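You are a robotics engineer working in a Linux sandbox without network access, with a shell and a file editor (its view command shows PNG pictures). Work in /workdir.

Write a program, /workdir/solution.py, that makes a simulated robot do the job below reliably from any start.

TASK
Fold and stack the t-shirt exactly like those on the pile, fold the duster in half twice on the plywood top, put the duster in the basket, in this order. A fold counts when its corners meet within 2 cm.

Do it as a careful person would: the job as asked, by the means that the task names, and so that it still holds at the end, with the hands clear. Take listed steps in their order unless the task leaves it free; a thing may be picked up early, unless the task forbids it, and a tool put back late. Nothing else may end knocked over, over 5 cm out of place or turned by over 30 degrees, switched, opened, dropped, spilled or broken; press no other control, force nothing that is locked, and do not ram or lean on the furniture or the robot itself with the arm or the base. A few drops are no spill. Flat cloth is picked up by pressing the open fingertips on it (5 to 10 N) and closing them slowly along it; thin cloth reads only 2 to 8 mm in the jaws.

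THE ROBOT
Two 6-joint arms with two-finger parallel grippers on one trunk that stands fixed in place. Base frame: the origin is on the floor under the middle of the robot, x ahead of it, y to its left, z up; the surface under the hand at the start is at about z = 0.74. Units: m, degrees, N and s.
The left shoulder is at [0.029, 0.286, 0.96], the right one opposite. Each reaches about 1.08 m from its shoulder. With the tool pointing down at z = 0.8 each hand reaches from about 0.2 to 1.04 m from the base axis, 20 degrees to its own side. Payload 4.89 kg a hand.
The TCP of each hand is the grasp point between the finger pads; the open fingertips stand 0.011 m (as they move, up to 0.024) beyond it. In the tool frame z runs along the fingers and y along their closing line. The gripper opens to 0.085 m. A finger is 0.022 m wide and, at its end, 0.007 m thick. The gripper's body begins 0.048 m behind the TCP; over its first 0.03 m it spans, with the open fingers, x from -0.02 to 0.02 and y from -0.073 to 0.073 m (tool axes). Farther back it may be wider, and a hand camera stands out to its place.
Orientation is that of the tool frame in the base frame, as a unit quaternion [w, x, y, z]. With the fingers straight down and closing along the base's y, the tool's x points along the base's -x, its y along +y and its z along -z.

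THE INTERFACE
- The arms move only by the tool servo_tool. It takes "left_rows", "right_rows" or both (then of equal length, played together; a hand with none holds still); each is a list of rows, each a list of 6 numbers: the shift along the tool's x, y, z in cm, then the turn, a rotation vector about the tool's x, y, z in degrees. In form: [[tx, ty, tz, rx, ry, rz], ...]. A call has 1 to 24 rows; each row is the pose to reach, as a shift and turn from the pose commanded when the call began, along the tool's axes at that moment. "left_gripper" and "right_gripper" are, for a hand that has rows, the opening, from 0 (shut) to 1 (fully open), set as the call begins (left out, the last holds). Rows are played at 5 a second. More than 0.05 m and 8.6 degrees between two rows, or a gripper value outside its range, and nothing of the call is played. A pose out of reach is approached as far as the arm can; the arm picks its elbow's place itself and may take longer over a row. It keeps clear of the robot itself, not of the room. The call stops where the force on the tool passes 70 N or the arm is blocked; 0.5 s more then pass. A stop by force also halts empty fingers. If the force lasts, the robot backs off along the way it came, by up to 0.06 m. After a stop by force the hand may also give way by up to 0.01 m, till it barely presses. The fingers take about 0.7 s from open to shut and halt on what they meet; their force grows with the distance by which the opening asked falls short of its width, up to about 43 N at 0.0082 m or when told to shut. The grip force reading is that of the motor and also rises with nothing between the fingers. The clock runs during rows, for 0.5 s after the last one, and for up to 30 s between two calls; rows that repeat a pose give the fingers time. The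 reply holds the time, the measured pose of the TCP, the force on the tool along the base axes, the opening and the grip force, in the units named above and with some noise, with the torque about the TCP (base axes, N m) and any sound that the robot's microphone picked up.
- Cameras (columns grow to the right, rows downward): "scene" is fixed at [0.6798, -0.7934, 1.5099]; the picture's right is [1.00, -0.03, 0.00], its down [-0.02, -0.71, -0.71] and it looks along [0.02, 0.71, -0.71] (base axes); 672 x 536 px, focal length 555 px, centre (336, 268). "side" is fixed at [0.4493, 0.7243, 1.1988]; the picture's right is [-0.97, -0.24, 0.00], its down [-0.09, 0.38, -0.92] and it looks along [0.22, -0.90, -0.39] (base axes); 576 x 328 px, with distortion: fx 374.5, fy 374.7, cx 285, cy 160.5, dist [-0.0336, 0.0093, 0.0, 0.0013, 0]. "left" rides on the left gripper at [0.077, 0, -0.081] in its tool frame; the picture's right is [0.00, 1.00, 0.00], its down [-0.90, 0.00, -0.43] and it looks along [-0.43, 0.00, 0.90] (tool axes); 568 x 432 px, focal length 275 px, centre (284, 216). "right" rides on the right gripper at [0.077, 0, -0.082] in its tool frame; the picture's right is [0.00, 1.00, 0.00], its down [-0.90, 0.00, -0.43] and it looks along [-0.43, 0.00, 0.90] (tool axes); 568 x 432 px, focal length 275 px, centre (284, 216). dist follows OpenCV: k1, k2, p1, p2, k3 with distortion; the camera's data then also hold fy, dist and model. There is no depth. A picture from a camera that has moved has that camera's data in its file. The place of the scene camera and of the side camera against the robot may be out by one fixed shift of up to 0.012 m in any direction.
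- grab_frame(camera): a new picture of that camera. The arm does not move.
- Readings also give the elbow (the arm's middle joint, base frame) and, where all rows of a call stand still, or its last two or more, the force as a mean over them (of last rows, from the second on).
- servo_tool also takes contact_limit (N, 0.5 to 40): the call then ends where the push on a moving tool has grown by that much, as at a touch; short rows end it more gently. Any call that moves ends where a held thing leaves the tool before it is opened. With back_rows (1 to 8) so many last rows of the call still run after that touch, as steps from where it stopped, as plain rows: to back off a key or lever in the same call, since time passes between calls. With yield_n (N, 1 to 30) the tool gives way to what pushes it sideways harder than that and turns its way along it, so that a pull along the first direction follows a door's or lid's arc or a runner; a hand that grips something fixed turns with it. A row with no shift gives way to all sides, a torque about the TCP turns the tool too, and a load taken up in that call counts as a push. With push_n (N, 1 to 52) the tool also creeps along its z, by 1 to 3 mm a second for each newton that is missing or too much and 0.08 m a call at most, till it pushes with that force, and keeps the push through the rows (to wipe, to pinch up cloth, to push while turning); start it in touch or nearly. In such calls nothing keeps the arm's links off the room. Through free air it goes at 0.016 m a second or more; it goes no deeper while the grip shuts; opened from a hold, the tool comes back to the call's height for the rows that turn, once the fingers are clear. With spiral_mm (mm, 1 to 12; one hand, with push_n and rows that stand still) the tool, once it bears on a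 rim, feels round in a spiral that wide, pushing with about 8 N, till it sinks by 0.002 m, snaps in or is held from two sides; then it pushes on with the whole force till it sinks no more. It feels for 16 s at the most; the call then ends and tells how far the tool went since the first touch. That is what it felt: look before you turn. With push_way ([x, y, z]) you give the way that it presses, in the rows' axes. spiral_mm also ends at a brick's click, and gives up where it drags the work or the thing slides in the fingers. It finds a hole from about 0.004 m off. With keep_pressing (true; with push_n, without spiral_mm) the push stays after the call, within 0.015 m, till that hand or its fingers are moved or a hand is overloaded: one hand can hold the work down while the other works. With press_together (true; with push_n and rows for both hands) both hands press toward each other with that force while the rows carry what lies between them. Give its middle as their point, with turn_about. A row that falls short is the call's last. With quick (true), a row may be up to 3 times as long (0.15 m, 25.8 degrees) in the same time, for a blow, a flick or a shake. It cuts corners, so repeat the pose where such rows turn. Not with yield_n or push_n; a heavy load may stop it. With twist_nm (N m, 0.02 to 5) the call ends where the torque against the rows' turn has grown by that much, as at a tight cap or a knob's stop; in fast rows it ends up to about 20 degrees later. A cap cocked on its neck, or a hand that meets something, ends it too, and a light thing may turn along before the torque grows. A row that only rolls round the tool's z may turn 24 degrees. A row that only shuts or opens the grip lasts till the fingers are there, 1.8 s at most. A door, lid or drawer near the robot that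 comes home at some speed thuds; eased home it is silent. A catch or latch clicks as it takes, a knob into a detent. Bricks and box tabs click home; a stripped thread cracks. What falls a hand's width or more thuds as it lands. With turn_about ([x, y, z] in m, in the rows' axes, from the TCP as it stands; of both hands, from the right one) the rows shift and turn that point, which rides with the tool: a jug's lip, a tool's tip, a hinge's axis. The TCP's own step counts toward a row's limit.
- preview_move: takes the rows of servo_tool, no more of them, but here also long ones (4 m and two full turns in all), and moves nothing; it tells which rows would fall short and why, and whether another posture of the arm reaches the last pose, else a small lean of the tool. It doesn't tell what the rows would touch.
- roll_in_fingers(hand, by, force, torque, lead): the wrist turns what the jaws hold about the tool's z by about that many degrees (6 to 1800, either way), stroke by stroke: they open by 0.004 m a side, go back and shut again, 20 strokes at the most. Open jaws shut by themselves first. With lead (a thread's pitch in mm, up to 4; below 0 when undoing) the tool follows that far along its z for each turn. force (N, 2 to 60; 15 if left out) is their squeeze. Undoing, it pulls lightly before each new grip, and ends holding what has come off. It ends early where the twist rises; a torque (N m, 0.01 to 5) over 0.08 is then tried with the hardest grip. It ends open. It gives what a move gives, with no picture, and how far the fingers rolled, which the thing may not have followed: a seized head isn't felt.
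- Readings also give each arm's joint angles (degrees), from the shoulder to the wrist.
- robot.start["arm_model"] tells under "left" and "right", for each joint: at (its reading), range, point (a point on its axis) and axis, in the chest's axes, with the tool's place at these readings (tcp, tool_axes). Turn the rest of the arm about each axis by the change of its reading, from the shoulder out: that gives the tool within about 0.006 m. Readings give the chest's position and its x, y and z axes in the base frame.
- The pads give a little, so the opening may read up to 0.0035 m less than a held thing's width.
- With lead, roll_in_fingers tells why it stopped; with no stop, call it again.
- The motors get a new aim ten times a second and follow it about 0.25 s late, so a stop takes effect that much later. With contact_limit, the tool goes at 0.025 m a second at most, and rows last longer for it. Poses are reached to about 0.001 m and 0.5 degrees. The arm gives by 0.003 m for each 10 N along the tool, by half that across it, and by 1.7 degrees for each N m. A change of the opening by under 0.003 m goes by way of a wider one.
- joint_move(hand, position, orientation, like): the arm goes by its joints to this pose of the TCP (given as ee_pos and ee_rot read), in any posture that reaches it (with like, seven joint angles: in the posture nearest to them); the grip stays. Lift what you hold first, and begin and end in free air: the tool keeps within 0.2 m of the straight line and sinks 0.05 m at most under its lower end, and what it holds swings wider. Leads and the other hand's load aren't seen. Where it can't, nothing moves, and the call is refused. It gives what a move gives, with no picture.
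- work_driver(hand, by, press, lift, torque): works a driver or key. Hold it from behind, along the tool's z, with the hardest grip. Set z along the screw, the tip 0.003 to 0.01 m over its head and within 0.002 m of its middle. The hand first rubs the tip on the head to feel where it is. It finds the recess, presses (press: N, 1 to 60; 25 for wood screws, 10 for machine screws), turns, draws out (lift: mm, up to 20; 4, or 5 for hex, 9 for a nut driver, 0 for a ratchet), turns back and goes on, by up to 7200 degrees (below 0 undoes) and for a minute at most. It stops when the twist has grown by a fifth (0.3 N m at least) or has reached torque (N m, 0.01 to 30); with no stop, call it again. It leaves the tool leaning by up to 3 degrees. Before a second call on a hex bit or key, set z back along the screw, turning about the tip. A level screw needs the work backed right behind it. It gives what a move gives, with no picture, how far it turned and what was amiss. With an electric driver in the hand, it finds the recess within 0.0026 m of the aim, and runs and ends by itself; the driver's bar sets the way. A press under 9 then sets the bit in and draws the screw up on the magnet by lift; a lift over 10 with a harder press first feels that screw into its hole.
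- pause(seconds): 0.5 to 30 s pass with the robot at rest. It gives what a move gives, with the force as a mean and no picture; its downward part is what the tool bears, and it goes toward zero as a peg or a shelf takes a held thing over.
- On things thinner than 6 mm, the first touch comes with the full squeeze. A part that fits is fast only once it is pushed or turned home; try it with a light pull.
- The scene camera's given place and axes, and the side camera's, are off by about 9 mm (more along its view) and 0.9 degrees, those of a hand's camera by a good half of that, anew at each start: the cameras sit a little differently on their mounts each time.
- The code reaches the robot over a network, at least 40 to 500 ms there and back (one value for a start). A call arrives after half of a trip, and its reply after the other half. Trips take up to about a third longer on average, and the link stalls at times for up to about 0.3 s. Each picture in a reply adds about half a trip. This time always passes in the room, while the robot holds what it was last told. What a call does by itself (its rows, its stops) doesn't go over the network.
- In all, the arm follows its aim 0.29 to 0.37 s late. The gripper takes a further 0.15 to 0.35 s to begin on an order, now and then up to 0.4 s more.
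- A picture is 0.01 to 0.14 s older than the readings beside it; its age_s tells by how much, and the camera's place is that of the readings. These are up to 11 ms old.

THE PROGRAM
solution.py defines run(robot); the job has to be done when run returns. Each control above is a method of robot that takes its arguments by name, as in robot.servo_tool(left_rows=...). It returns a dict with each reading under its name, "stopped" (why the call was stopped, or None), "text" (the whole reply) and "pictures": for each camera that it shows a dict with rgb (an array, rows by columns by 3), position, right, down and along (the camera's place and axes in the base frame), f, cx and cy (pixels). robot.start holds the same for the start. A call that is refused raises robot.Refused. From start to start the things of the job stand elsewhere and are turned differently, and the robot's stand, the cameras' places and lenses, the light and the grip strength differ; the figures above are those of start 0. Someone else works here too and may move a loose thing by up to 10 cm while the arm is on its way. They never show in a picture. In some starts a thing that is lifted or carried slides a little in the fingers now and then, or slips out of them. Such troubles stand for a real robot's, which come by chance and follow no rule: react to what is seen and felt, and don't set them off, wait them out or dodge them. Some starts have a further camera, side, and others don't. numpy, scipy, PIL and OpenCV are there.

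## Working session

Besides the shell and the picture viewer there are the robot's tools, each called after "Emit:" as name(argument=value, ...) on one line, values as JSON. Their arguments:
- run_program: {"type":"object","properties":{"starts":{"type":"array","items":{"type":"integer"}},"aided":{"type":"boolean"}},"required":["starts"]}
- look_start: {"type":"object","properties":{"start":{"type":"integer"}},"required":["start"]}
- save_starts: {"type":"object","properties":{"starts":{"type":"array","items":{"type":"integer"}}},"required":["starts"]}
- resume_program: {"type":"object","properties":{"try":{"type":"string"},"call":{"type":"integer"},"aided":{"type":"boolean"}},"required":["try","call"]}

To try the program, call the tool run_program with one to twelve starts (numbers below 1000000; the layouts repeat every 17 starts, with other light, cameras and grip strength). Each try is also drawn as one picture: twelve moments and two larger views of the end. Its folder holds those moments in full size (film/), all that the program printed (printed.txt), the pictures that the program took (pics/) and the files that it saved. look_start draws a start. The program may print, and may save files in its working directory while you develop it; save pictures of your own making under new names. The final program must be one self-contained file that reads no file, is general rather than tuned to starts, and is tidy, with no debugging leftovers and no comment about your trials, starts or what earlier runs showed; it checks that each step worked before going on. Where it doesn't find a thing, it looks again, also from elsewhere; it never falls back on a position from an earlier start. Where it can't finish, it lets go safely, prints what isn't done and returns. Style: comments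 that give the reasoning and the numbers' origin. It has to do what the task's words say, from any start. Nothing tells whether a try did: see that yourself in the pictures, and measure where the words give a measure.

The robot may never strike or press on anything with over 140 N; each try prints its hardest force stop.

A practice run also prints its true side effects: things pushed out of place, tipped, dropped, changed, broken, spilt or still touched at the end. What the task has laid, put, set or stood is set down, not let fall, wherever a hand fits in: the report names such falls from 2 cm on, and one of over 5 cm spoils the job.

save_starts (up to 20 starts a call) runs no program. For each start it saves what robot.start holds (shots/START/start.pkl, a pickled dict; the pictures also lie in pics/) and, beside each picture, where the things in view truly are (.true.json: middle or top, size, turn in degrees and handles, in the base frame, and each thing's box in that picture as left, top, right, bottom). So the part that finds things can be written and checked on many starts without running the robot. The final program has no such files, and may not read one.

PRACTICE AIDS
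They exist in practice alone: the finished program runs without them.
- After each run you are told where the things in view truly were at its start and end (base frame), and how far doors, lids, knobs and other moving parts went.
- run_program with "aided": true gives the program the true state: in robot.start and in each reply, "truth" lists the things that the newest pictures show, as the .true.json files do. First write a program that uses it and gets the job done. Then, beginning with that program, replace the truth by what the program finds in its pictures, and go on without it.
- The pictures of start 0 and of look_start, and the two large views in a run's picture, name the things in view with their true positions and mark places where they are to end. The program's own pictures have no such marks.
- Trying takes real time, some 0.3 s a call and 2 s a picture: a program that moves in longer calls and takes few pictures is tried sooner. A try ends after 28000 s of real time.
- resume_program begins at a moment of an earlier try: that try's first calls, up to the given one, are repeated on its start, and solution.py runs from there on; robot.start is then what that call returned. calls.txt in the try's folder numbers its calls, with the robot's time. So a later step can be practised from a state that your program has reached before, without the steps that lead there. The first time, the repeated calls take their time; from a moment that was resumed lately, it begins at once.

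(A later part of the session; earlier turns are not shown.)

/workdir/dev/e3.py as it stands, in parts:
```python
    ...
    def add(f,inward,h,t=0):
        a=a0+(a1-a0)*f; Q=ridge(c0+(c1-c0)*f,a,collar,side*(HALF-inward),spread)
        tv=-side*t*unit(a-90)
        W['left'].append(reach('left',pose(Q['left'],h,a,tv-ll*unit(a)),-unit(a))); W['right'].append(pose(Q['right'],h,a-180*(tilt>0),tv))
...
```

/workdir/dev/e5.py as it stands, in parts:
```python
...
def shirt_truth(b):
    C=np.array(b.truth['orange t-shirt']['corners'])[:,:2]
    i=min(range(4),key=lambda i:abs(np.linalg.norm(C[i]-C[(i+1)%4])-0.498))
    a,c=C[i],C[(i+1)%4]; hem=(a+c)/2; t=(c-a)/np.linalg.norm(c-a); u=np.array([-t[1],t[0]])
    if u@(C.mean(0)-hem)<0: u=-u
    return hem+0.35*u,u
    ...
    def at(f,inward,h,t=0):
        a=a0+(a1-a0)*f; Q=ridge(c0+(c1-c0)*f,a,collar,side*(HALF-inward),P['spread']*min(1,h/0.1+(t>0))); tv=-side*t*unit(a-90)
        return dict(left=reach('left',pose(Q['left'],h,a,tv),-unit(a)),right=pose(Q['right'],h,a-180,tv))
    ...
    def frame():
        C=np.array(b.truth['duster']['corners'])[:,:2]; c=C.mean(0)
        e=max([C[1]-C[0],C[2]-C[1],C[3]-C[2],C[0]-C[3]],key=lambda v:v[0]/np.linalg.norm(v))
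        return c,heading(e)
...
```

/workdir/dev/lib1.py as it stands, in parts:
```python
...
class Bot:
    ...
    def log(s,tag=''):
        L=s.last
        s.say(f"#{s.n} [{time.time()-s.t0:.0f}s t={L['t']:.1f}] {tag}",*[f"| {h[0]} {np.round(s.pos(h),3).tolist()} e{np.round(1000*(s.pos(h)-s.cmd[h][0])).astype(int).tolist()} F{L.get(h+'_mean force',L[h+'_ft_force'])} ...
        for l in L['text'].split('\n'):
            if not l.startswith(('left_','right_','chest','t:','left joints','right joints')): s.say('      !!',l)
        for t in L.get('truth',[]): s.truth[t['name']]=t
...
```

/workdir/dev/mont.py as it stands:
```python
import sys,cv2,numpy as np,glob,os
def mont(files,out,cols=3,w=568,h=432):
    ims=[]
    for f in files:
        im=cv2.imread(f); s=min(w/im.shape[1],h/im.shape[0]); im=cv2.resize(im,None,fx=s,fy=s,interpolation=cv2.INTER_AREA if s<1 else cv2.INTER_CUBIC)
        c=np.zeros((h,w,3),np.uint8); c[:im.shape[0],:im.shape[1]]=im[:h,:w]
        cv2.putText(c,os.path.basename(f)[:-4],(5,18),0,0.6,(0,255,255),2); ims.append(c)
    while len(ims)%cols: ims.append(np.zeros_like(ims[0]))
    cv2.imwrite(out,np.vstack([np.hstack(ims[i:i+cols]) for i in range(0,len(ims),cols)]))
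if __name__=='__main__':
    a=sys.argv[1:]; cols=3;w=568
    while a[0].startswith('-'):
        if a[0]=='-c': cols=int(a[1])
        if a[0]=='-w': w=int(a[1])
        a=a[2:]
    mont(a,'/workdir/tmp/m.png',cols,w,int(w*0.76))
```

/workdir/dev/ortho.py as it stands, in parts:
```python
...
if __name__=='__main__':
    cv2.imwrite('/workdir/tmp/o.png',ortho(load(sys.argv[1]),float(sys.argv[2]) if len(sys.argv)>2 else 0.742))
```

View /workdir/tmp/m.png

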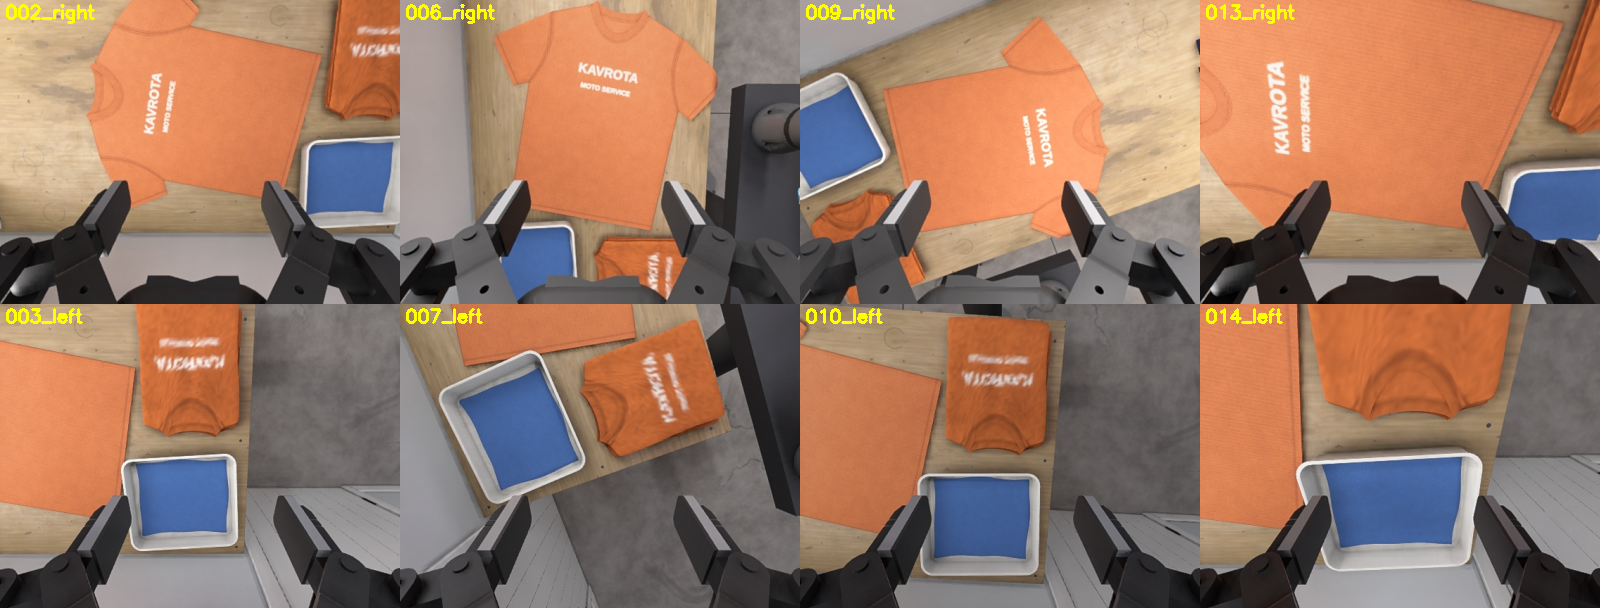

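```bash
mkdir -p /workdir/src && cd /workdir && cat > src/a_head.py <<'E'
"""Fold the t-shirt like those on the pile and stack it, fold the duster twice, put it in the basket.

Every fold is made the same way: both hands pinch the cloth on the line where the crease is to be,
lift that line until the part to be folded hangs, and lay the cloth down again with that part
underneath. The fingers thus only ever hold creases, and the corners fall together by themselves.
The shirt lies print up and those on the pile are folded to the back, so it is never turned over.

Units are metres, degrees and newtons, in the robot's base frame. Heights are above the table.
"""
import cv2
import numpy as np
from scipy.optimize import least_squares
from scipy.spatial.transform import Rotation

HANDS = ("left", "right")
TABLE = 0.74    # z of the plywood top; each pinch feels for the cloth, so "about" is enough


class Unfinished(Exception):
    """The job can't be taken further; the message says why."""


def unit(angle):
    return np.array([np.cos(np.radians(angle)), np.sin(np.radians(angle))])


def heading(vector):
    return np.degrees(np.arctan2(vector[1], vector[0]))


def wrap(angle, period=360):
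    return (angle + period / 2) % period - period / 2


class Frame:
    """Axes on the table: u runs from the origin in the direction of angle, v to its left."""

    def __init__(self, origin, angle):
        self.origin, self.angle = np.array(origin, float), angle
        self.u, self.v = unit(angle), unit(angle + 90)

    def point(self, u, v=0.0):
        return self.origin + u * self.u + v * self.v

    def local(self, points):
        return (np.asarray(points) - self.origin) @ np.array([self.u, self.v]).T

    def world(self, points):
        return self.origin + np.asarray(points) @ np.array([self.u, self.v])

E
cat > src/c_view.py <<'E'

# ---------------------------------------------------------------------------------------- pictures

class View:
    """A hand camera's picture, with the error of the camera's mount taken out.

    The mount's error is a shift (m) and a turn (radians) along the camera's own axes.
    """

    def __init__(self, picture, mount=np.zeros(6)):
        self.picture = picture
        self.rgb = np.asarray(picture["rgb"], np.float32)
        axes = np.array([picture["right"], picture["down"], picture["along"]])
        self.place = np.array(picture["position"]) + mount[:3] @ axes
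        self.axes = Rotation.from_rotvec(mount[3:]).as_matrix() @ axes
        self.focal = picture["f"]
        self.centre = np.array([picture["cx"], picture["cy"]]) - 0.5    # to pixel indices

    def pixels(self, points, height):
        points = np.asarray(points, float)
        rays = (points - self.place[:2]) @ self.axes[:, :2].T
        rays += (TABLE + height - self.place[2]) * self.axes[:, 2]
        return self.centre + self.focal * rays[..., :2] / np.maximum(rays[..., 2:], 1e-3)

    def ground(self, pixels, height):
        slopes = (np.asarray(pixels, float) - self.centre) / self.focal
        rays = slopes @ self.axes[:2] + self.axes[2]
        drop = np.minimum(rays[..., 2:], -1e-3)
        return self.place[:2] + rays[..., :2] * (TABLE + height - self.place[2]) / drop

    def shows(self, pixels):
        """Which pixels are in the picture and clear of the hand's own open fingers.

        The fingertips come up to a slope of 0.14 below the axis and leave a gap of 0.3 to either
        side; the palm begins at 0.63. Each figure is cut by 0.06 for the mount's play.
        """
        x, y = np.moveaxis((pixels - self.centre) / self.focal, -1, 0)
        inside = np.all(np.abs(pixels - self.centre) < self.centre - 3, axis=-1)
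        return inside & ((y < 0.08) | (np.abs(x) < 0.24) & (y < 0.57))

    def tint(self, channel, against):
        """How far one colour channel outweighs another, from -1 to 1, whatever the brightness."""
        rgb = cv2.GaussianBlur(self.rgb, (0, 0), 0.7)
        return (rgb[..., channel] - rgb[..., against]) / (rgb[..., channel] + rgb[..., against] + 8)


def sample(image, pixels):
    columns, rows = np.moveaxis(np.atleast_2d(pixels).astype(np.float32), -1, 0)
    return cv2.remap(image, np.atleast_2d(columns), np.atleast_2d(rows), cv2.INTER_LINEAR,
                     borderMode=cv2.BORDER_REPLICATE).reshape(pixels.shape[:-1] + image.shape[2:])


def grid(xs, ys, step):
    return np.stack(np.meshgrid(np.arange(*xs, step), np.arange(*ys, step), indexing="ij"), -1)


def find_mount(pictures, area):
    """The mount's error that makes pictures of one flat area, taken from several poses, agree.

    The cameras sit some 5 mm and 0.5 degrees off. A crease that is 5 mm off parts the corners by
    10 mm, half of what is allowed, so the error is worth measuring.
    """
    points = grid(*area, 0.003)
    mount = np.zeros(6)
    play = np.r_[[0.005] * 3, [np.radians(0.5)] * 3]
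    for blur in (0.009, 0.003):    # first wide enough to bridge the error, then sharp
        views = [View(picture, mount) for picture in pictures]
        details = []
        for view in views:
            sigma = blur * view.focal / (view.place[2] - TABLE)
            layers = np.dstack([np.log(view.rgb[..., 1] + 8), 4 * view.tint(0, 1)])
            details.append(cv2.GaussianBlur(layers, (0, 0), sigma)
                           - cv2.GaussianBlur(layers, (0, 0), 2 * sigma))
        margin = np.ones((int(3 * blur / 0.003) * 2 + 1,) * 2, np.uint8)
        seen = np.array([cv2.erode(view.shows(view.pixels(points, 0.002)).astype(np.uint8), margin)
                         for view in views], bool)
        strength = np.max([np.abs(sample(detail, view.pixels(points, 0.002))).sum(-1) * mask
                           for view, detail, mask in zip(views, details, seen)], axis=0)
        strength[seen.sum(0) < 2] = 0
        chosen = np.argsort(strength, axis=None)[-6000:]    # the edges, the print and the knots
        spots, weights = points.reshape(-1, 2)[chosen], seen.reshape(len(views), -1, 1)[:, chosen]

        def disagreement(trial):
            values = np.array([sample(detail, View(picture, trial * play).pixels(spots, 0.002))
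                               for picture, detail in zip(pictures, details)])
            mean = (values * weights).sum(0) / np.maximum(weights.sum(0), 1)
            return np.r_[((values - mean) * weights).ravel() / 0.01, trial]

        def slopes(trial):    # remap rounds to 1/32 pixel, so the differences need long steps
            return np.array([(disagreement(trial + step) - disagreement(trial - step)) / 0.2
                             for step in 0.1 * np.eye(6)]).T

        mount = play * least_squares(disagreement, mount / play, slopes, loss="soft_l1",
                                     max_nfev=12, xtol=1e-3).x
    return mount

E
cat > dev/tv.py <<'E'
import sys,json,glob,time
SRC=''.join(open(f).read() for f in sorted(glob.glob('/workdir/src/[a-z]_*.py')))
exec(SRC)
def load(f):
    c=json.load(open(f[:-4]+'.json')); c['rgb']=cv2.imread(f)[...,::-1].copy(); return c
def truth(s): return {t['name']:t for t in reversed(json.load(open(f'/workdir/shots/{s}/pics/000_scene.true.json'))['things'])}
E
cat > dev/t1.py <<'E'
exec(open('/workdir/dev/tv.py').read())
np.set_printoptions(precision=1,suppress=True,linewidth=160)
for s in (0,1,2,3,4,5,6,7,8,9,15,16):
    P=[load(f) for f in sorted(glob.glob(f'/workdir/runs/004_start{s}/pics/*_right.png'))[1:]]
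    t=time.time(); m=find_mount(P,((0.27,1.0),(-1.05,-0.14))); t=time.time()-t
    T=truth(s); out=[]
    for mm in (np.zeros(6),m):
        e=[]
        for p in P:
            v=View(p,mm); G=grid((0.6,1.05),(-0.15,0.3),0.001); px=v.pixels(G,0.006)
            M=sample(v.tint(2,0),px)>0.2
            if v.shows(px)[M].mean()>0.995 and M.sum()>65000: e.append(1000*(G[M].mean(0)-T['duster']['centre'][:2]))
        out.append(np.array(e).ravel())
    m2=find_mount([P[0],P[2],P[3]],((0.27,1.0),(-1.05,-0.14)))
    print(s,f'{t:.1f}s',1000*m[:3],np.degrees(m[3:])*10,'3v',1000*m2[:3],np.degrees(m2[3:])*10,out[0],out[1])
E
python3 dev/t1.py
```

```text
0 4.9s [ 2.8 -5.4  3.6] [6.2 1.4 7.8] 3v [ 3.9 -5.   6.5] [3.9 2.1 4.7] [] []
1 2.8s [ 5.7 -0.1 -8.1] [ 6.3 -1.9 -1.3] 3v [ 5.9 -0.8 -7. ] [ 6.9 -2.8  0.8] [] []
2 2.5s [-2.5 -4.1  1.6] [-6.  -5.3 -2. ] 3v [-1.7 -3.9  0.6] [-7.9 -3.1 -7.1] [] []
3 1.8s [-0.2  2.3  5.4] [ 0.1  5.1 -1.3] 3v [0.1 1.6 5. ] [ 1.   5.5 -0.5] [] []
4 2.7s [ 2.2  2.  -5.3] [ 0.9 -0.9  0.8] 3v [ 2.2  2.1 -5.3] [ 0.8 -1.   0.8] [] []
5 2.1s [-1.6 -7.6  5.7] [ -1.3  -0.8 -10.8] 3v [-1.9 -7.4  3.8] [ -2.    0.5 -14. ] [] []
6 3.1s [ 1.8 -4.3  0.1] [ 3.8 -0.1  1.3] 3v [ 2.3 -5.   1.6] [3.4 0.  0.9] [] []
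7 2.4s [ 3.7  1.8 -5.1] [-0.   1.1 -1.5] 3v [ 4.1  1.  -1.6] [ 0.3 -0.5  0.9] [] []
8 2.0s [ 2.8 -5.6  8.2] [-0.9  4.1  0.2] 3v [ 3.7 -4.8  6.6] [-4.7  7.8 -9.3] [] []
9 2.0s [-2.3 -2.5  4.9] [-4.8  1.   0.7] 3v [-1.6 -2.5  4.4] [-4.8  1.6  0.4] [] []
15 2.9s [2.2 2.1 0.8] [-1.9 -2.  -2.4] 3v [ 3.6  2.3 -0. ] [-1.5 -0.7 -1.7] [] []
16 1.7s [-0.1  3.2  6.7] [3.2 7.4 4.3] 3v [0.5 2.7 6.9] [3.8 7.3 5.7] [] []
```

```bash
cd /workdir && cat > src/d_find.py <<'E'

def orange_level(view, area):
    """The red-over-green tint halfway between the plywood and the shirts, for this camera."""
    pixels = view.pixels(grid(*area, 0.005), 0)
    tints = sample(view.tint(0, 1), pixels)[view.shows(pixels)]
    return np.percentile(tints[tints > 0], [15, 90]).mean()


def edge_points(view, mask, height):
    """Where the rims of the mask's larger patches lie on the plane at that height."""
    rims, _ = cv2.findContours(cv2.resize(mask.astype(np.float32), None, fx=2, fy=2).round()
                               .astype(np.uint8), cv2.RETR_EXTERNAL, cv2.CHAIN_APPROX_NONE)
    rims = [rim[::2, 0] / 2 - 0.25 for rim in rims if cv2.contourArea(rim) > 1600]
    pixels = np.vstack(rims + [np.zeros((0, 2))])
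    return view.ground(pixels[view.shows(pixels)], height)


def distance_to(polygon, points):
    starts, spans = polygon, np.roll(polygon, -1, axis=0) - polygon
    offsets = points[:, None] - starts
    share = np.clip((offsets * spans).sum(-1) / np.maximum((spans ** 2).sum(-1), 1e-9), 0, 1)
    return np.linalg.norm(offsets - share[..., None] * spans, axis=-1).min(1)


def search(views, masks, polygon, height, angles, area):
    """The frame, to 1 cm, in which the polygon covers most of the mask and least else."""
    step, reach = 0.01, np.linalg.norm(polygon, axis=1).max()
    cells = int(reach / step) + 2
    points = grid(*(np.add(span, [-cells * step, cells * step]) for span in area), step)
    votes = np.zeros(points.shape[:2], np.float32)
    for view, mask in zip(views, masks):
        pixels = view.pixels(points, height)
        votes += view.shows(pixels) * (2 * sample(mask.astype(np.float32), pixels) - 1)
    best = -np.inf
    for angle in angles:
        stamp = np.zeros((2 * cells + 1,) * 2, np.float32)
        corners = Frame((0, 0), angle).world(polygon)[:, ::-1] / step + cells
        cv2.fillPoly(stamp, [np.round(16 * corners).astype(np.int32)], 1, shift=4)
        scores = cv2.matchTemplate(np.clip(votes, -1, 1), stamp, cv2.TM_CCORR)
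        if scores.max() > best:
            best = scores.max()
            row, column = np.unravel_index(scores.argmax(), scores.shape)
            frame = Frame(points[row + cells, column + cells], angle)
    return frame


def refine(frame, polygon, edges):
    """Shift and turn the frame till the polygon lies on the edge points near it."""
    for band in (0.04, 0.012):
        near = edges[distance_to(polygon, frame.local(edges)) < band]
        if len(near) < 20:
            break

        def misses(trial):
            return distance_to(polygon, Frame(trial[:2], 100 * trial[2]).local(near))

        fit = least_squares(misses, np.r_[frame.origin, frame.angle / 100], loss="cauchy",
                            f_scale=band / 4).x
        frame = Frame(fit[:2], 100 * fit[2])
    return frame

E
cat > dev/t2.py <<'E'
exec(open('/workdir/dev/tv.py').read())
import pickle
np.set_printoptions(precision=1,suppress=True,linewidth=170)
half=np.array([(0,.249),(.415,.25),(.40,.297),(.541,.371),(.645,.211),(.688,.09),(.70,.08),(.675,0.0)])-[0.35,0]
SH=np.vstack([half,half[-2::-1]*[1,-1]])
allpts=[];mounts={}
for s in (0,1,2,3,4,5,6,7,8,9,15,16):
    P=[load(f) for f in sorted(glob.glob(f'/workdir/runs/004_start{s}/pics/*_right.png'))[1:]]
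    m=find_mount(P,((0.27,1.0),(-1.05,-0.14))); mounts[s]=m
    T=truth(s); out=[]
    for mm in (np.zeros(6),m):
        V=[View(p,mm) for p in P]; lev=orange_level(V[0],((0.25,1.0),(-1.0,0.25)))
        M=[v.tint(0,1)>lev for v in V]
        t=time.time(); F0=search(V[:1],M[:1],SH,0.002,range(0,360,5),((0.35,0.85),(-0.9,-0.2))); t=time.time()-t
        r=[]
        for v,k in zip(V,M):
            E=edge_points(v,k,0.002); F=refine(F0,SH,E); r.append(np.r_[1000*F.local(T['orange t-shirt']['centre'][:2]),F.angle])
            if mm is m: allpts.append(F.local(E))
        r=np.array(r); r[:,2]=10*(r[:,2]-r[:,2].mean()); out.append(r)
    print(s,f'{t:.1f} lev {lev:.2f} ang {F.angle:.1f}','raw',out[0][[0,3],:2].ravel(),'cal',out[1].ravel())
pickle.dump(mounts,open('/workdir/tmp/mounts.pkl','wb'))
A=np.vstack(allpts); im=np.zeros((900,900),np.float32)
for sg in (1,-1):
    ij=np.round((A*[1,sg]+0.45)*1000).astype(int); ij=ij[((ij>=0)&(ij<900)).all(1)]; np.add.at(im,(ij[:,1],ij[:,0]),1)
im=cv2.cvtColor(np.clip(im*25,0,255).astype('u1'),cv2.COLOR_GRAY2BGR)
cv2.polylines(im,[np.round((SH+0.45)*1000).astype('i4')],True,(0,0,255))
cv2.imwrite('/workdir/tmp/o.png',cv2.resize(im[40:480,60:860],None,fx=2,fy=2,interpolation=cv2.INTER_NEAREST))
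E
python3 dev/t2.py
```

```text
0 0.9 lev 0.18 ang 97.7 raw [16.9 -2.2 15.2 -1.3] cal [19.9  1.2  0.7 19.5  0.9  0.4 19.3 -0.3  2.9 17.9  0.2 -4. ]
1 0.2 lev 0.19 ang 269.6 raw [11.9  3.8  8.5 15.7] cal [20.8  0.6  0.8 21.9  0.8 -0.4 20.5  1.2 -0.1 21.2  3.9 -0.3]
2 0.2 lev 0.18 ang 80.2 raw [21.6 13.7 14.3 21.6] cal [17.8  2.6  1.5 18.   2.4 -1.9 19.2  0.5  3.3 19.1  4.  -2.9]
3 0.3 lev 0.16 ang 268.4 raw [24.4  3.6 25.1  3.4] cal [17.8 -1.   0.4 18.2  0.5 -1.2 17.6 -1.3  0.2 18.   3.1  0.6]
4 0.2 lev 0.17 ang 258.8 raw [17.5 -1.3 11.9  8.9] cal [20.2 -0.5  0.  20.6  0.2  2.  20.4  0.2  1.4 18.7  2.7 -3.5]
5 0.4 lev 0.15 ang 95.2 raw [20.8  6.7 16.2  9.9] cal [17.2  2.3 -2.1 17.4 -3.6  2.3 19.  -1.9  3.5 19.5 -1.9 -3.7]
6 0.3 lev 0.19 ang 84.5 raw [20.  -0.7 19.5  2.6] cal [18.3  0.5  0.8 18.7 -0.  -0.3 19.1 -1.7  3.3 18.4  3.  -3.8]
7 0.2 lev 0.18 ang 140.1 raw [-176.1   55.8 -184.7   50.1] cal [-180.6   55.7   -2.1 -182.1   62.7   10.3 -213.4   66.8   -8.6 -182.8   54.7    0.5]
8 0.3 lev 0.17 ang 91.1 raw [15.3  2.7  7.5 18.7] cal [17.5  0.3 -2.1 17.3 -3.2  2.4 19.1 -2.4  1.5 18.7 -0.7 -1.7]
9 0.3 lev 0.15 ang 269.7 raw [21.8 -7.2 26.7 -9.7] cal [18.3 -0.7 -0.9 18.3  0.1 -0.9 18.1 -1.1  1.9 19.1  2.6 -0.1]
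15 0.3 lev 0.15 ang 278.5 raw [14.  -1.3 15.   3.1] cal [19.6 -1.6  0.2 19.7 -0.2 -2.4 19.5 -1.1  0.1 19.5  2.7  2.2]
16 0.3 lev 0.16 ang 278.7 raw [32.4  7.4 32.4  8.3] cal [19.8 -0.3  0.6 19.9  0.2 -0.1 19.6  1.1 -1.5 20.9  2.8  1. ]
```

View /workdir/tmp/o.png

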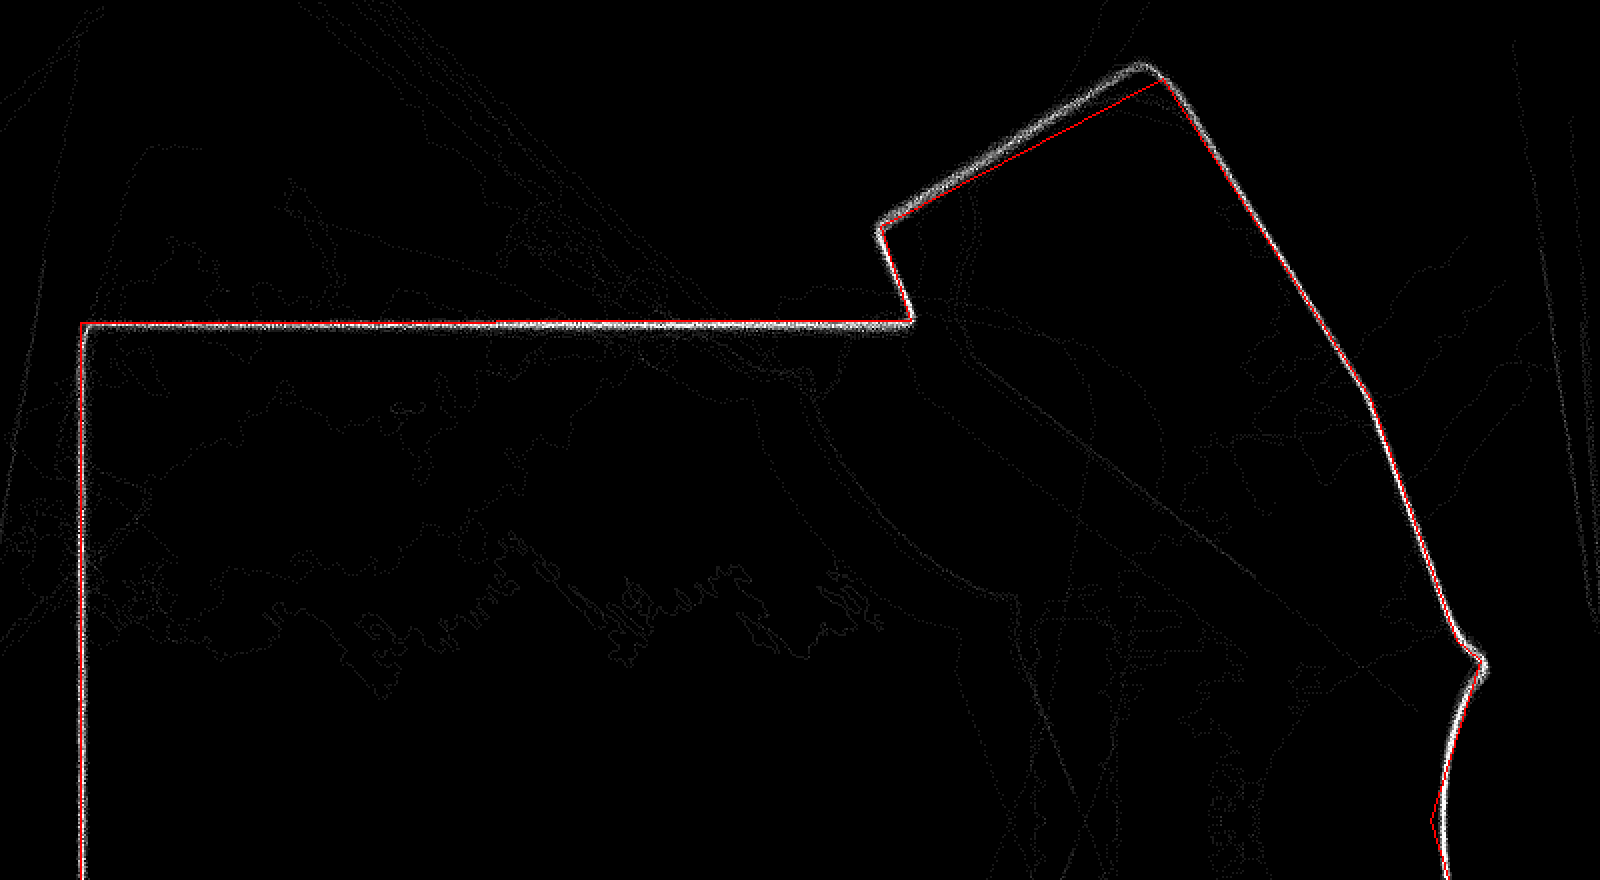

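```bash
cd /workdir && cat > dev/t3.py <<'E'
exec(open('/workdir/dev/tv.py').read())
np.set_printoptions(precision=2,suppress=True,linewidth=170)
for s in range(17):
  for h in ('right','left'):
    p=load(f'/workdir/shots/{s}/pics/000_{h}.png'); v=View(p)
    if h=='left' and s not in(7,): continue
    fs=sorted(glob.glob(f'/workdir/runs/004_start{s}/pics/*_{h}.png'))
    if not fs: continue
    v=View(load(fs[1]))
    def col(x,y,z=0):
        px=v.pixels(grid((x-.03,x+.03),(y-.03,y+.03),0.004),z); return np.median(sample(v.rgb,px).reshape(-1,3),0)
    C=[col(0.6,-0.45 if h=='right' else -0.2),col(0.5,-0.98) if h=='right' else col(0.64,0.22),col(0.44,0.05,0.04),col(0.8,0.08)]
    print(s,h,[c.astype(int).tolist() for c in C],np.array([(c[0]-c[1])/(c[0]+c[1]+8) for c in C]),np.array([(c[2]-c[0])/(c[0]+c[2]+8) for c in C]))
E
python3 dev/t3.py; python3 dev/mont.py -c 3 -w 500 runs/004_start7/pics/00{2,3,6}_*.png
```

```text
0 right [[213, 121, 78], [193, 164, 128], [172, 96, 59], [60, 88, 142]] [ 0.27  0.08  0.28 -0.17] [-0.45 -0.19 -0.47  0.39]
1 right [[235, 135, 88], [211, 172, 140], [201, 103, 55], [72, 98, 152]] [ 0.26  0.1   0.31 -0.15] [-0.44 -0.2  -0.55  0.35]
2 right [[208, 119, 78], [174, 148, 119], [172, 104, 79], [62, 90, 143]] [ 0.26  0.08  0.24 -0.17] [-0.44 -0.18 -0.36  0.38]
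3 right [[251, 152, 96], [225, 197, 152], [211, 116, 62], [74, 110, 170]] [ 0.24  0.06  0.28 -0.19] [-0.44 -0.19 -0.53  0.38]
4 right [[234, 141, 92], [211, 180, 143], [189, 104, 65], [72, 105, 164]] [ 0.24  0.08  0.28 -0.18] [-0.42 -0.19 -0.47  0.37]
5 right [[219, 136, 94], [190, 173, 147], [184, 104, 60], [65, 100, 163]] [ 0.23  0.05  0.27 -0.2 ] [-0.39 -0.12 -0.49  0.41]
6 right [[243, 138, 90], [212, 179, 143], [195, 104, 57], [70, 99, 158]] [ 0.27  0.08  0.3  -0.16] [-0.45 -0.19 -0.53  0.37]
7 right [[254, 166, 112], [253, 215, 175], [242, 131, 79], [87, 122, 188]] [ 0.2   0.08  0.29 -0.16] [-0.38 -0.18 -0.49  0.35]
7 left [[223, 142, 101], [163, 147, 118], [210, 124, 76], [78, 120, 195]] [ 0.22  0.05  0.25 -0.2 ] [-0.37 -0.15 -0.46  0.42]
8 right [[243, 143, 92], [224, 194, 156], [195, 106, 58], [67, 97, 153]] [ 0.25  0.07  0.29 -0.17] [-0.44 -0.18 -0.52  0.38]
9 right [[232, 146, 101], [216, 194, 164], [188, 119, 92], [65, 98, 160]] [ 0.22  0.05  0.22 -0.19] [-0.38 -0.13 -0.33  0.41]
15 right [[243, 153, 106], [223, 203, 171], [204, 117, 67], [71, 108, 172]] [ 0.22  0.05  0.26 -0.19] [-0.38 -0.13 -0.49  0.4 ]
16 right [[235, 143, 95], [223, 196, 162], [183, 100, 54], [65, 97, 156]] [ 0.24  0.06  0.29 -0.19] [-0.41 -0.16 -0.52  0.4 ]
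```

View /workdir/tmp/m.png

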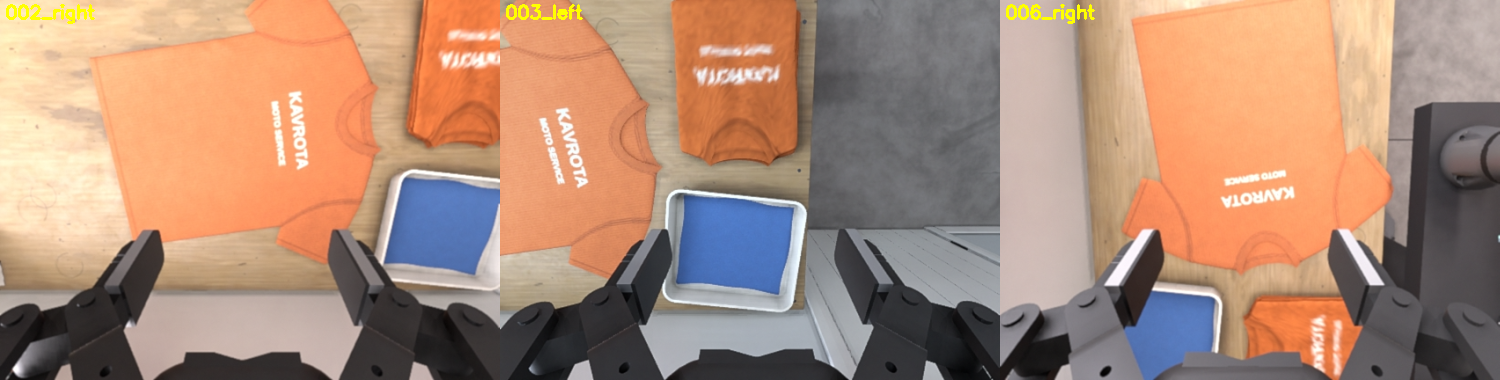

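```bash
cd /workdir && python3 - <<'E'
import pickle
for s in (0,5,11):
    S=pickle.load(open(f'shots/{s}/start.pkl','rb'))
    print(S['chest position'],S['chest axes'], [k for k in S if k not in('pictures',)] if s==0 else '')
    m=S['arm_model']['left']
    if s==0: print(m)
    else: print(m['joints'][0] if isinstance(m,dict) and 'joints' in m else '')
E
```

```text
[-0.0, -0.0001, 0.9601] [[1.0, 0.0, 0.0], [0.0, 1.0, 0.0], [0.0, 0.0, 1.0]] ['stopped', 'text', 't', 'left_ee_pos', 'left_ee_rot', 'left_ft_force', 'left_wrist_torque', 'left_opening', 'left_grasp_force', 'left_joint angles', 'left_elbow', 'right_ee_pos', 'right_ee_rot', 'right_ft_force', 'right_wrist_torque', 'right_opening', 'right_grasp_force', 'right_joint angles', 'right_elbow', 'chest position', 'chest axes', 'arm_model']
{'at': [13.08, 3.57, 0.0, 91.25, 94.83, 90.0, 13.08], 'range': [[-170.0, 170.0], [-95.0, 112.0], [0.0, 0.0], [2.0, 164.0], [-66.0, 273.0], [-170.0, 170.0], [-175.0, 175.0]], 'point': [[0.06, 0.42, 0.0], [0.0288, 0.2856, 0.0], [0.0288, 0.2856, 0.0], [0.0842, 0.4072, 0.4242], [0.4647, 0.3188, 0.3912], [0.436, 0.1951, 0.3912], [0.5334, 0.1725, 0.2912]], 'axis': [[0.0, 0.0, -1.0], [0.2263, 0.9741, 0.0], [0.0, 0.0, 0.0], [0.2263, 0.9741, 0.0], [-0.2263, -0.9741, 0.0], [0.9741, -0.2263, 0.0], [0.0, 0.0, 1.0]], 'slides': [False, False, False, False, False, False, False], 'tcp': [0.5334, 0.1725, 0.1491], 'tool_axes': [[-1.0, 0.0, 0.0], [0.0, 1.0, 0.0], [0.0, 0.0, -1.0]]}
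[0.0002, -0.0001, 0.9601] [[1.0, 0.0, 0.0], [0.0, 1.0, 0.0], [0.0, 0.0, 1.0]] 

[0.0001, -0.0, 0.96] [[1.0, 0.0004, 0.0], [-0.0004, 1.0, 0.0], [0.0, 0.0, 1.0]] 
```

```bash
cd /workdir && ls && ls src dev runs | head -120 && cat src/a_head.py src/c_view.py src/d_find.py
```

```text
dev
pics
runs
shots
solution.py
src
start0
tmp
dev:
brief.sh
e1.py
e2.py
e3.py
e4.py
e5.py
e5_good_shirt.py
lib0.py
lib1.py
mont.py
ortho.py
t1.py
t2.py
t3.py
tv.py

runs:
002_start1
003_start0
004_start0
004_start1
004_start15
004_start16
004_start2
004_start3
004_start4
004_start5
004_start6
004_start7
004_start8
004_start9
005_start0
005_start1
005_start3
005_start6
006_start0
006_start1
006_start3
006_start6
007_start0
007_start1
007_start3
007_start6
008_start0
008_start1
008_start6
008_start8
009_start0
009_start1
009_start6
009_start8
010_start0
010_start1
010_start3
010_start6
011_start0
011_start1
011_start3
011_start6

src:
a_head.py
c_view.py
d_find.py
"""Fold the t-shirt like those on the pile and stack it, fold the duster twice, put it in the basket.

Every fold is made the same way: both hands pinch the cloth on the line where the crease is to be,
lift that line until the part to be folded hangs, and lay the cloth down again with that part
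underneath. The fingers thus only ever hold creases, and the corners fall together by themselves.
The shirt lies print up and those on the pile are folded to the back, so it is never turned over.

Units are metres, degrees and newtons, in the robot's base frame. Heights are above the table.
"""
import cv2
import numpy as np
from scipy.optimize import least_squares
from scipy.spatial.transform import Rotation

HANDS = ("left", "right")
TABLE = 0.74    # z of the plywood top; each pinch feels for the cloth, so "about" is enough


class Unfinished(Exception):
    """The job can't be taken further; the message says why."""


def unit(angle):
    return np.array([np.cos(np.radians(angle)), np.sin(np.radians(angle))])


def heading(vector):
    return np.degrees(np.arctan2(vector[1], vector[0]))


def wrap(angle, period=360):
    return (angle + period / 2) % period - period / 2


class Frame:
    """Axes on the table: u runs from the origin in the direction of angle, v to its left."""

    def __init__(self, origin, angle):
        self.origin, self.angle = np.array(origin, float), angle
        self.u, self.v = unit(angle), unit(angle + 90)

    def point(self, u, v=0.0):
        return self.origin + u * self.u + v * self.v

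    def local(self, points):
        return (np.asarray(points) - self.origin) @ np.array([self.u, self.v]).T

    def world(self, points):
        return self.origin + np.asarray(points) @ np.array([self.u, self.v])


# ---------------------------------------------------------------------------------------- pictures

class View:
    """A hand camera's picture, with the error of the camera's mount taken out.

    The mount's error is a shift (m) and a turn (radians) along the camera's own axes.
    """

    def __init__(self, picture, mount=np.zeros(6)):
        self.picture = picture
        self.rgb = np.asarray(picture["rgb"], np.float32)
        axes = np.array([picture["right"], picture["down"], picture["along"]])
        self.place = np.array(picture["position"]) + mount[:3] @ axes
        self.axes = Rotation.from_rotvec(mount[3:]).as_matrix() @ axes
        self.focal = picture["f"]
        self.centre = np.array([picture["cx"], picture["cy"]]) - 0.5    # to pixel indices

    def pixels(self, points, height):
        points = np.asarray(points, float)
        rays = (points - self.place[:2]) @ self.axes[:, :2].T
        rays += (TABLE + height - self.place[2]) * self.axes[:, 2]
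        return self.centre + self.focal * rays[..., :2] / np.maximum(rays[..., 2:], 1e-3)

    def ground(self, pixels, height):
        slopes = (np.asarray(pixels, float) - self.centre) / self.focal
        rays = slopes @ self.axes[:2] + self.axes[2]
        drop = np.minimum(rays[..., 2:], -1e-3)
        return self.place[:2] + rays[..., :2] * (TABLE + height - self.place[2]) / drop

    def shows(self, pixels):
        """Which pixels are in the picture and clear of the hand's own open fingers.

        The fingertips come up to a slope of 0.14 below the axis and leave a gap of 0.3 to either
        side; the palm begins at 0.63. Each figure is cut by 0.06 for the mount's play.
        """
        x, y = np.moveaxis((pixels - self.centre) / self.focal, -1, 0)
        inside = np.all(np.abs(pixels - self.centre) < self.centre - 3, axis=-1)
        return inside & ((y < 0.08) | (np.abs(x) < 0.24) & (y < 0.57))

    def tint(self, channel, against):
        """How far one colour channel outweighs another, from -1 to 1, whatever the brightness."""
        rgb = cv2.GaussianBlur(self.rgb, (0, 0), 0.7)
        return (rgb[..., channel] - rgb[..., against]) / (rgb[..., channel] + rgb[..., against] + 8)


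def sample(image, pixels):
    columns, rows = np.moveaxis(np.atleast_2d(pixels).astype(np.float32), -1, 0)
    return cv2.remap(image, np.atleast_2d(columns), np.atleast_2d(rows), cv2.INTER_LINEAR,
                     borderMode=cv2.BORDER_REPLICATE).reshape(pixels.shape[:-1] + image.shape[2:])


def grid(xs, ys, step):
    return np.stack(np.meshgrid(np.arange(*xs, step), np.arange(*ys, step), indexing="ij"), -1)


def find_mount(pictures, area):
    """The mount's error that makes pictures of one flat area, taken from several poses, agree.

    The cameras sit some 5 mm and 0.5 degrees off. A crease that is 5 mm off parts the corners by
    10 mm, half of what is allowed, so the error is worth measuring.
    """
    points = grid(*area, 0.003)
    mount = np.zeros(6)
    play = np.r_[[0.005] * 3, [np.radians(0.5)] * 3]
    for blur in (0.009, 0.003):    # first wide enough to bridge the error, then sharp
        views = [View(picture, mount) for picture in pictures]
        details = []
        for view in views:
            sigma = blur * view.focal / (view.place[2] - TABLE)
            layers = np.dstack([np.log(view.rgb[..., 1] + 8), 4 * view.tint(0, 1)])
            details.append(cv2.GaussianBlur(layers, (0, 0), sigma)
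                           - cv2.GaussianBlur(layers, (0, 0), 2 * sigma))
        margin = np.ones((int(3 * blur / 0.003) * 2 + 1,) * 2, np.uint8)
        seen = np.array([cv2.erode(view.shows(view.pixels(points, 0.002)).astype(np.uint8), margin)
                         for view in views], bool)
        strength = np.max([np.abs(sample(detail, view.pixels(points, 0.002))).sum(-1) * mask
                           for view, detail, mask in zip(views, details, seen)], axis=0)
        strength[seen.sum(0) < 2] = 0
        chosen = np.argsort(strength, axis=None)[-6000:]    # the edges, the print and the knots
        spots, weights = points.reshape(-1, 2)[chosen], seen.reshape(len(views), -1, 1)[:, chosen]

        def disagreement(trial):
            values = np.array([sample(detail, View(picture, trial * play).pixels(spots, 0.002))
                               for picture, detail in zip(pictures, details)])
            mean = (values * weights).sum(0) / np.maximum(weights.sum(0), 1)
            return np.r_[((values - mean) * weights).ravel() / 0.01, trial]

        def slopes(trial):    # remap rounds to 1/32 pixel, so the differences need long steps
            return np.array([(disagreement(trial + step) - disagreement(trial - step)) / 0.2
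                             for step in 0.1 * np.eye(6)]).T

        mount = play * least_squares(disagreement, mount / play, slopes, loss="soft_l1",
                                     max_nfev=12, xtol=1e-3).x
    return mount


def orange_level(view, area):
    """The red-over-green tint halfway between the plywood and the shirts, for this camera."""
    pixels = view.pixels(grid(*area, 0.005), 0)
    tints = sample(view.tint(0, 1), pixels)[view.shows(pixels)]
    return np.percentile(tints[tints > 0], [15, 90]).mean()


def edge_points(view, mask, height):
    """Where the rims of the mask's larger patches lie on the plane at that height."""
    rims, _ = cv2.findContours(cv2.resize(mask.astype(np.float32), None, fx=2, fy=2).round()
                               .astype(np.uint8), cv2.RETR_EXTERNAL, cv2.CHAIN_APPROX_NONE)
    rims = [rim[::2, 0] / 2 - 0.25 for rim in rims if cv2.contourArea(rim) > 1600]
    pixels = np.vstack(rims + [np.zeros((0, 2))])
    return view.ground(pixels[view.shows(pixels)], height)


def distance_to(polygon, points):
    starts, spans = polygon, np.roll(polygon, -1, axis=0) - polygon
    offsets = points[:, None] - starts
    share = np.clip((offsets * spans).sum(-1) / np.maximum((spans ** 2).sum(-1), 1e-9), 0, 1)
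    return np.linalg.norm(offsets - share[..., None] * spans, axis=-1).min(1)


def search(views, masks, polygon, height, angles, area):
    """The frame, to 1 cm, in which the polygon covers most of the mask and least else."""
    step, reach = 0.01, np.linalg.norm(polygon, axis=1).max()
    cells = int(reach / step) + 2
    points = grid(*(np.add(span, [-cells * step, cells * step]) for span in area), step)
    votes = np.zeros(points.shape[:2], np.float32)
    for view, mask in zip(views, masks):
        pixels = view.pixels(points, height)
        votes += view.shows(pixels) * (2 * sample(mask.astype(np.float32), pixels) - 1)
    best = -np.inf
    for angle in angles:
        stamp = np.zeros((2 * cells + 1,) * 2, np.float32)
        corners = Frame((0, 0), angle).world(polygon)[:, ::-1] / step + cells
        cv2.fillPoly(stamp, [np.round(16 * corners).astype(np.int32)], 1, shift=4)
        scores = cv2.matchTemplate(np.clip(votes, -1, 1), stamp, cv2.TM_CCORR)
        if scores.max() > best:
            best = scores.max()
            row, column = np.unravel_index(scores.argmax(), scores.shape)
            frame = Frame(points[row + cells, column + cells], angle)
    return frame


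def refine(frame, polygon, edges):
    """Shift and turn the frame till the polygon lies on the edge points near it."""
    for band in (0.04, 0.012):
        near = edges[distance_to(polygon, frame.local(edges)) < band]
        if len(near) < 20:
            break

        def misses(trial):
            return distance_to(polygon, Frame(trial[:2], 100 * trial[2]).local(near))

        fit = least_squares(misses, np.r_[frame.origin, frame.angle / 100], loss="cauchy",
                            f_scale=band / 4).x
        frame = Frame(fit[:2], 100 * fit[2])
    return frame
```

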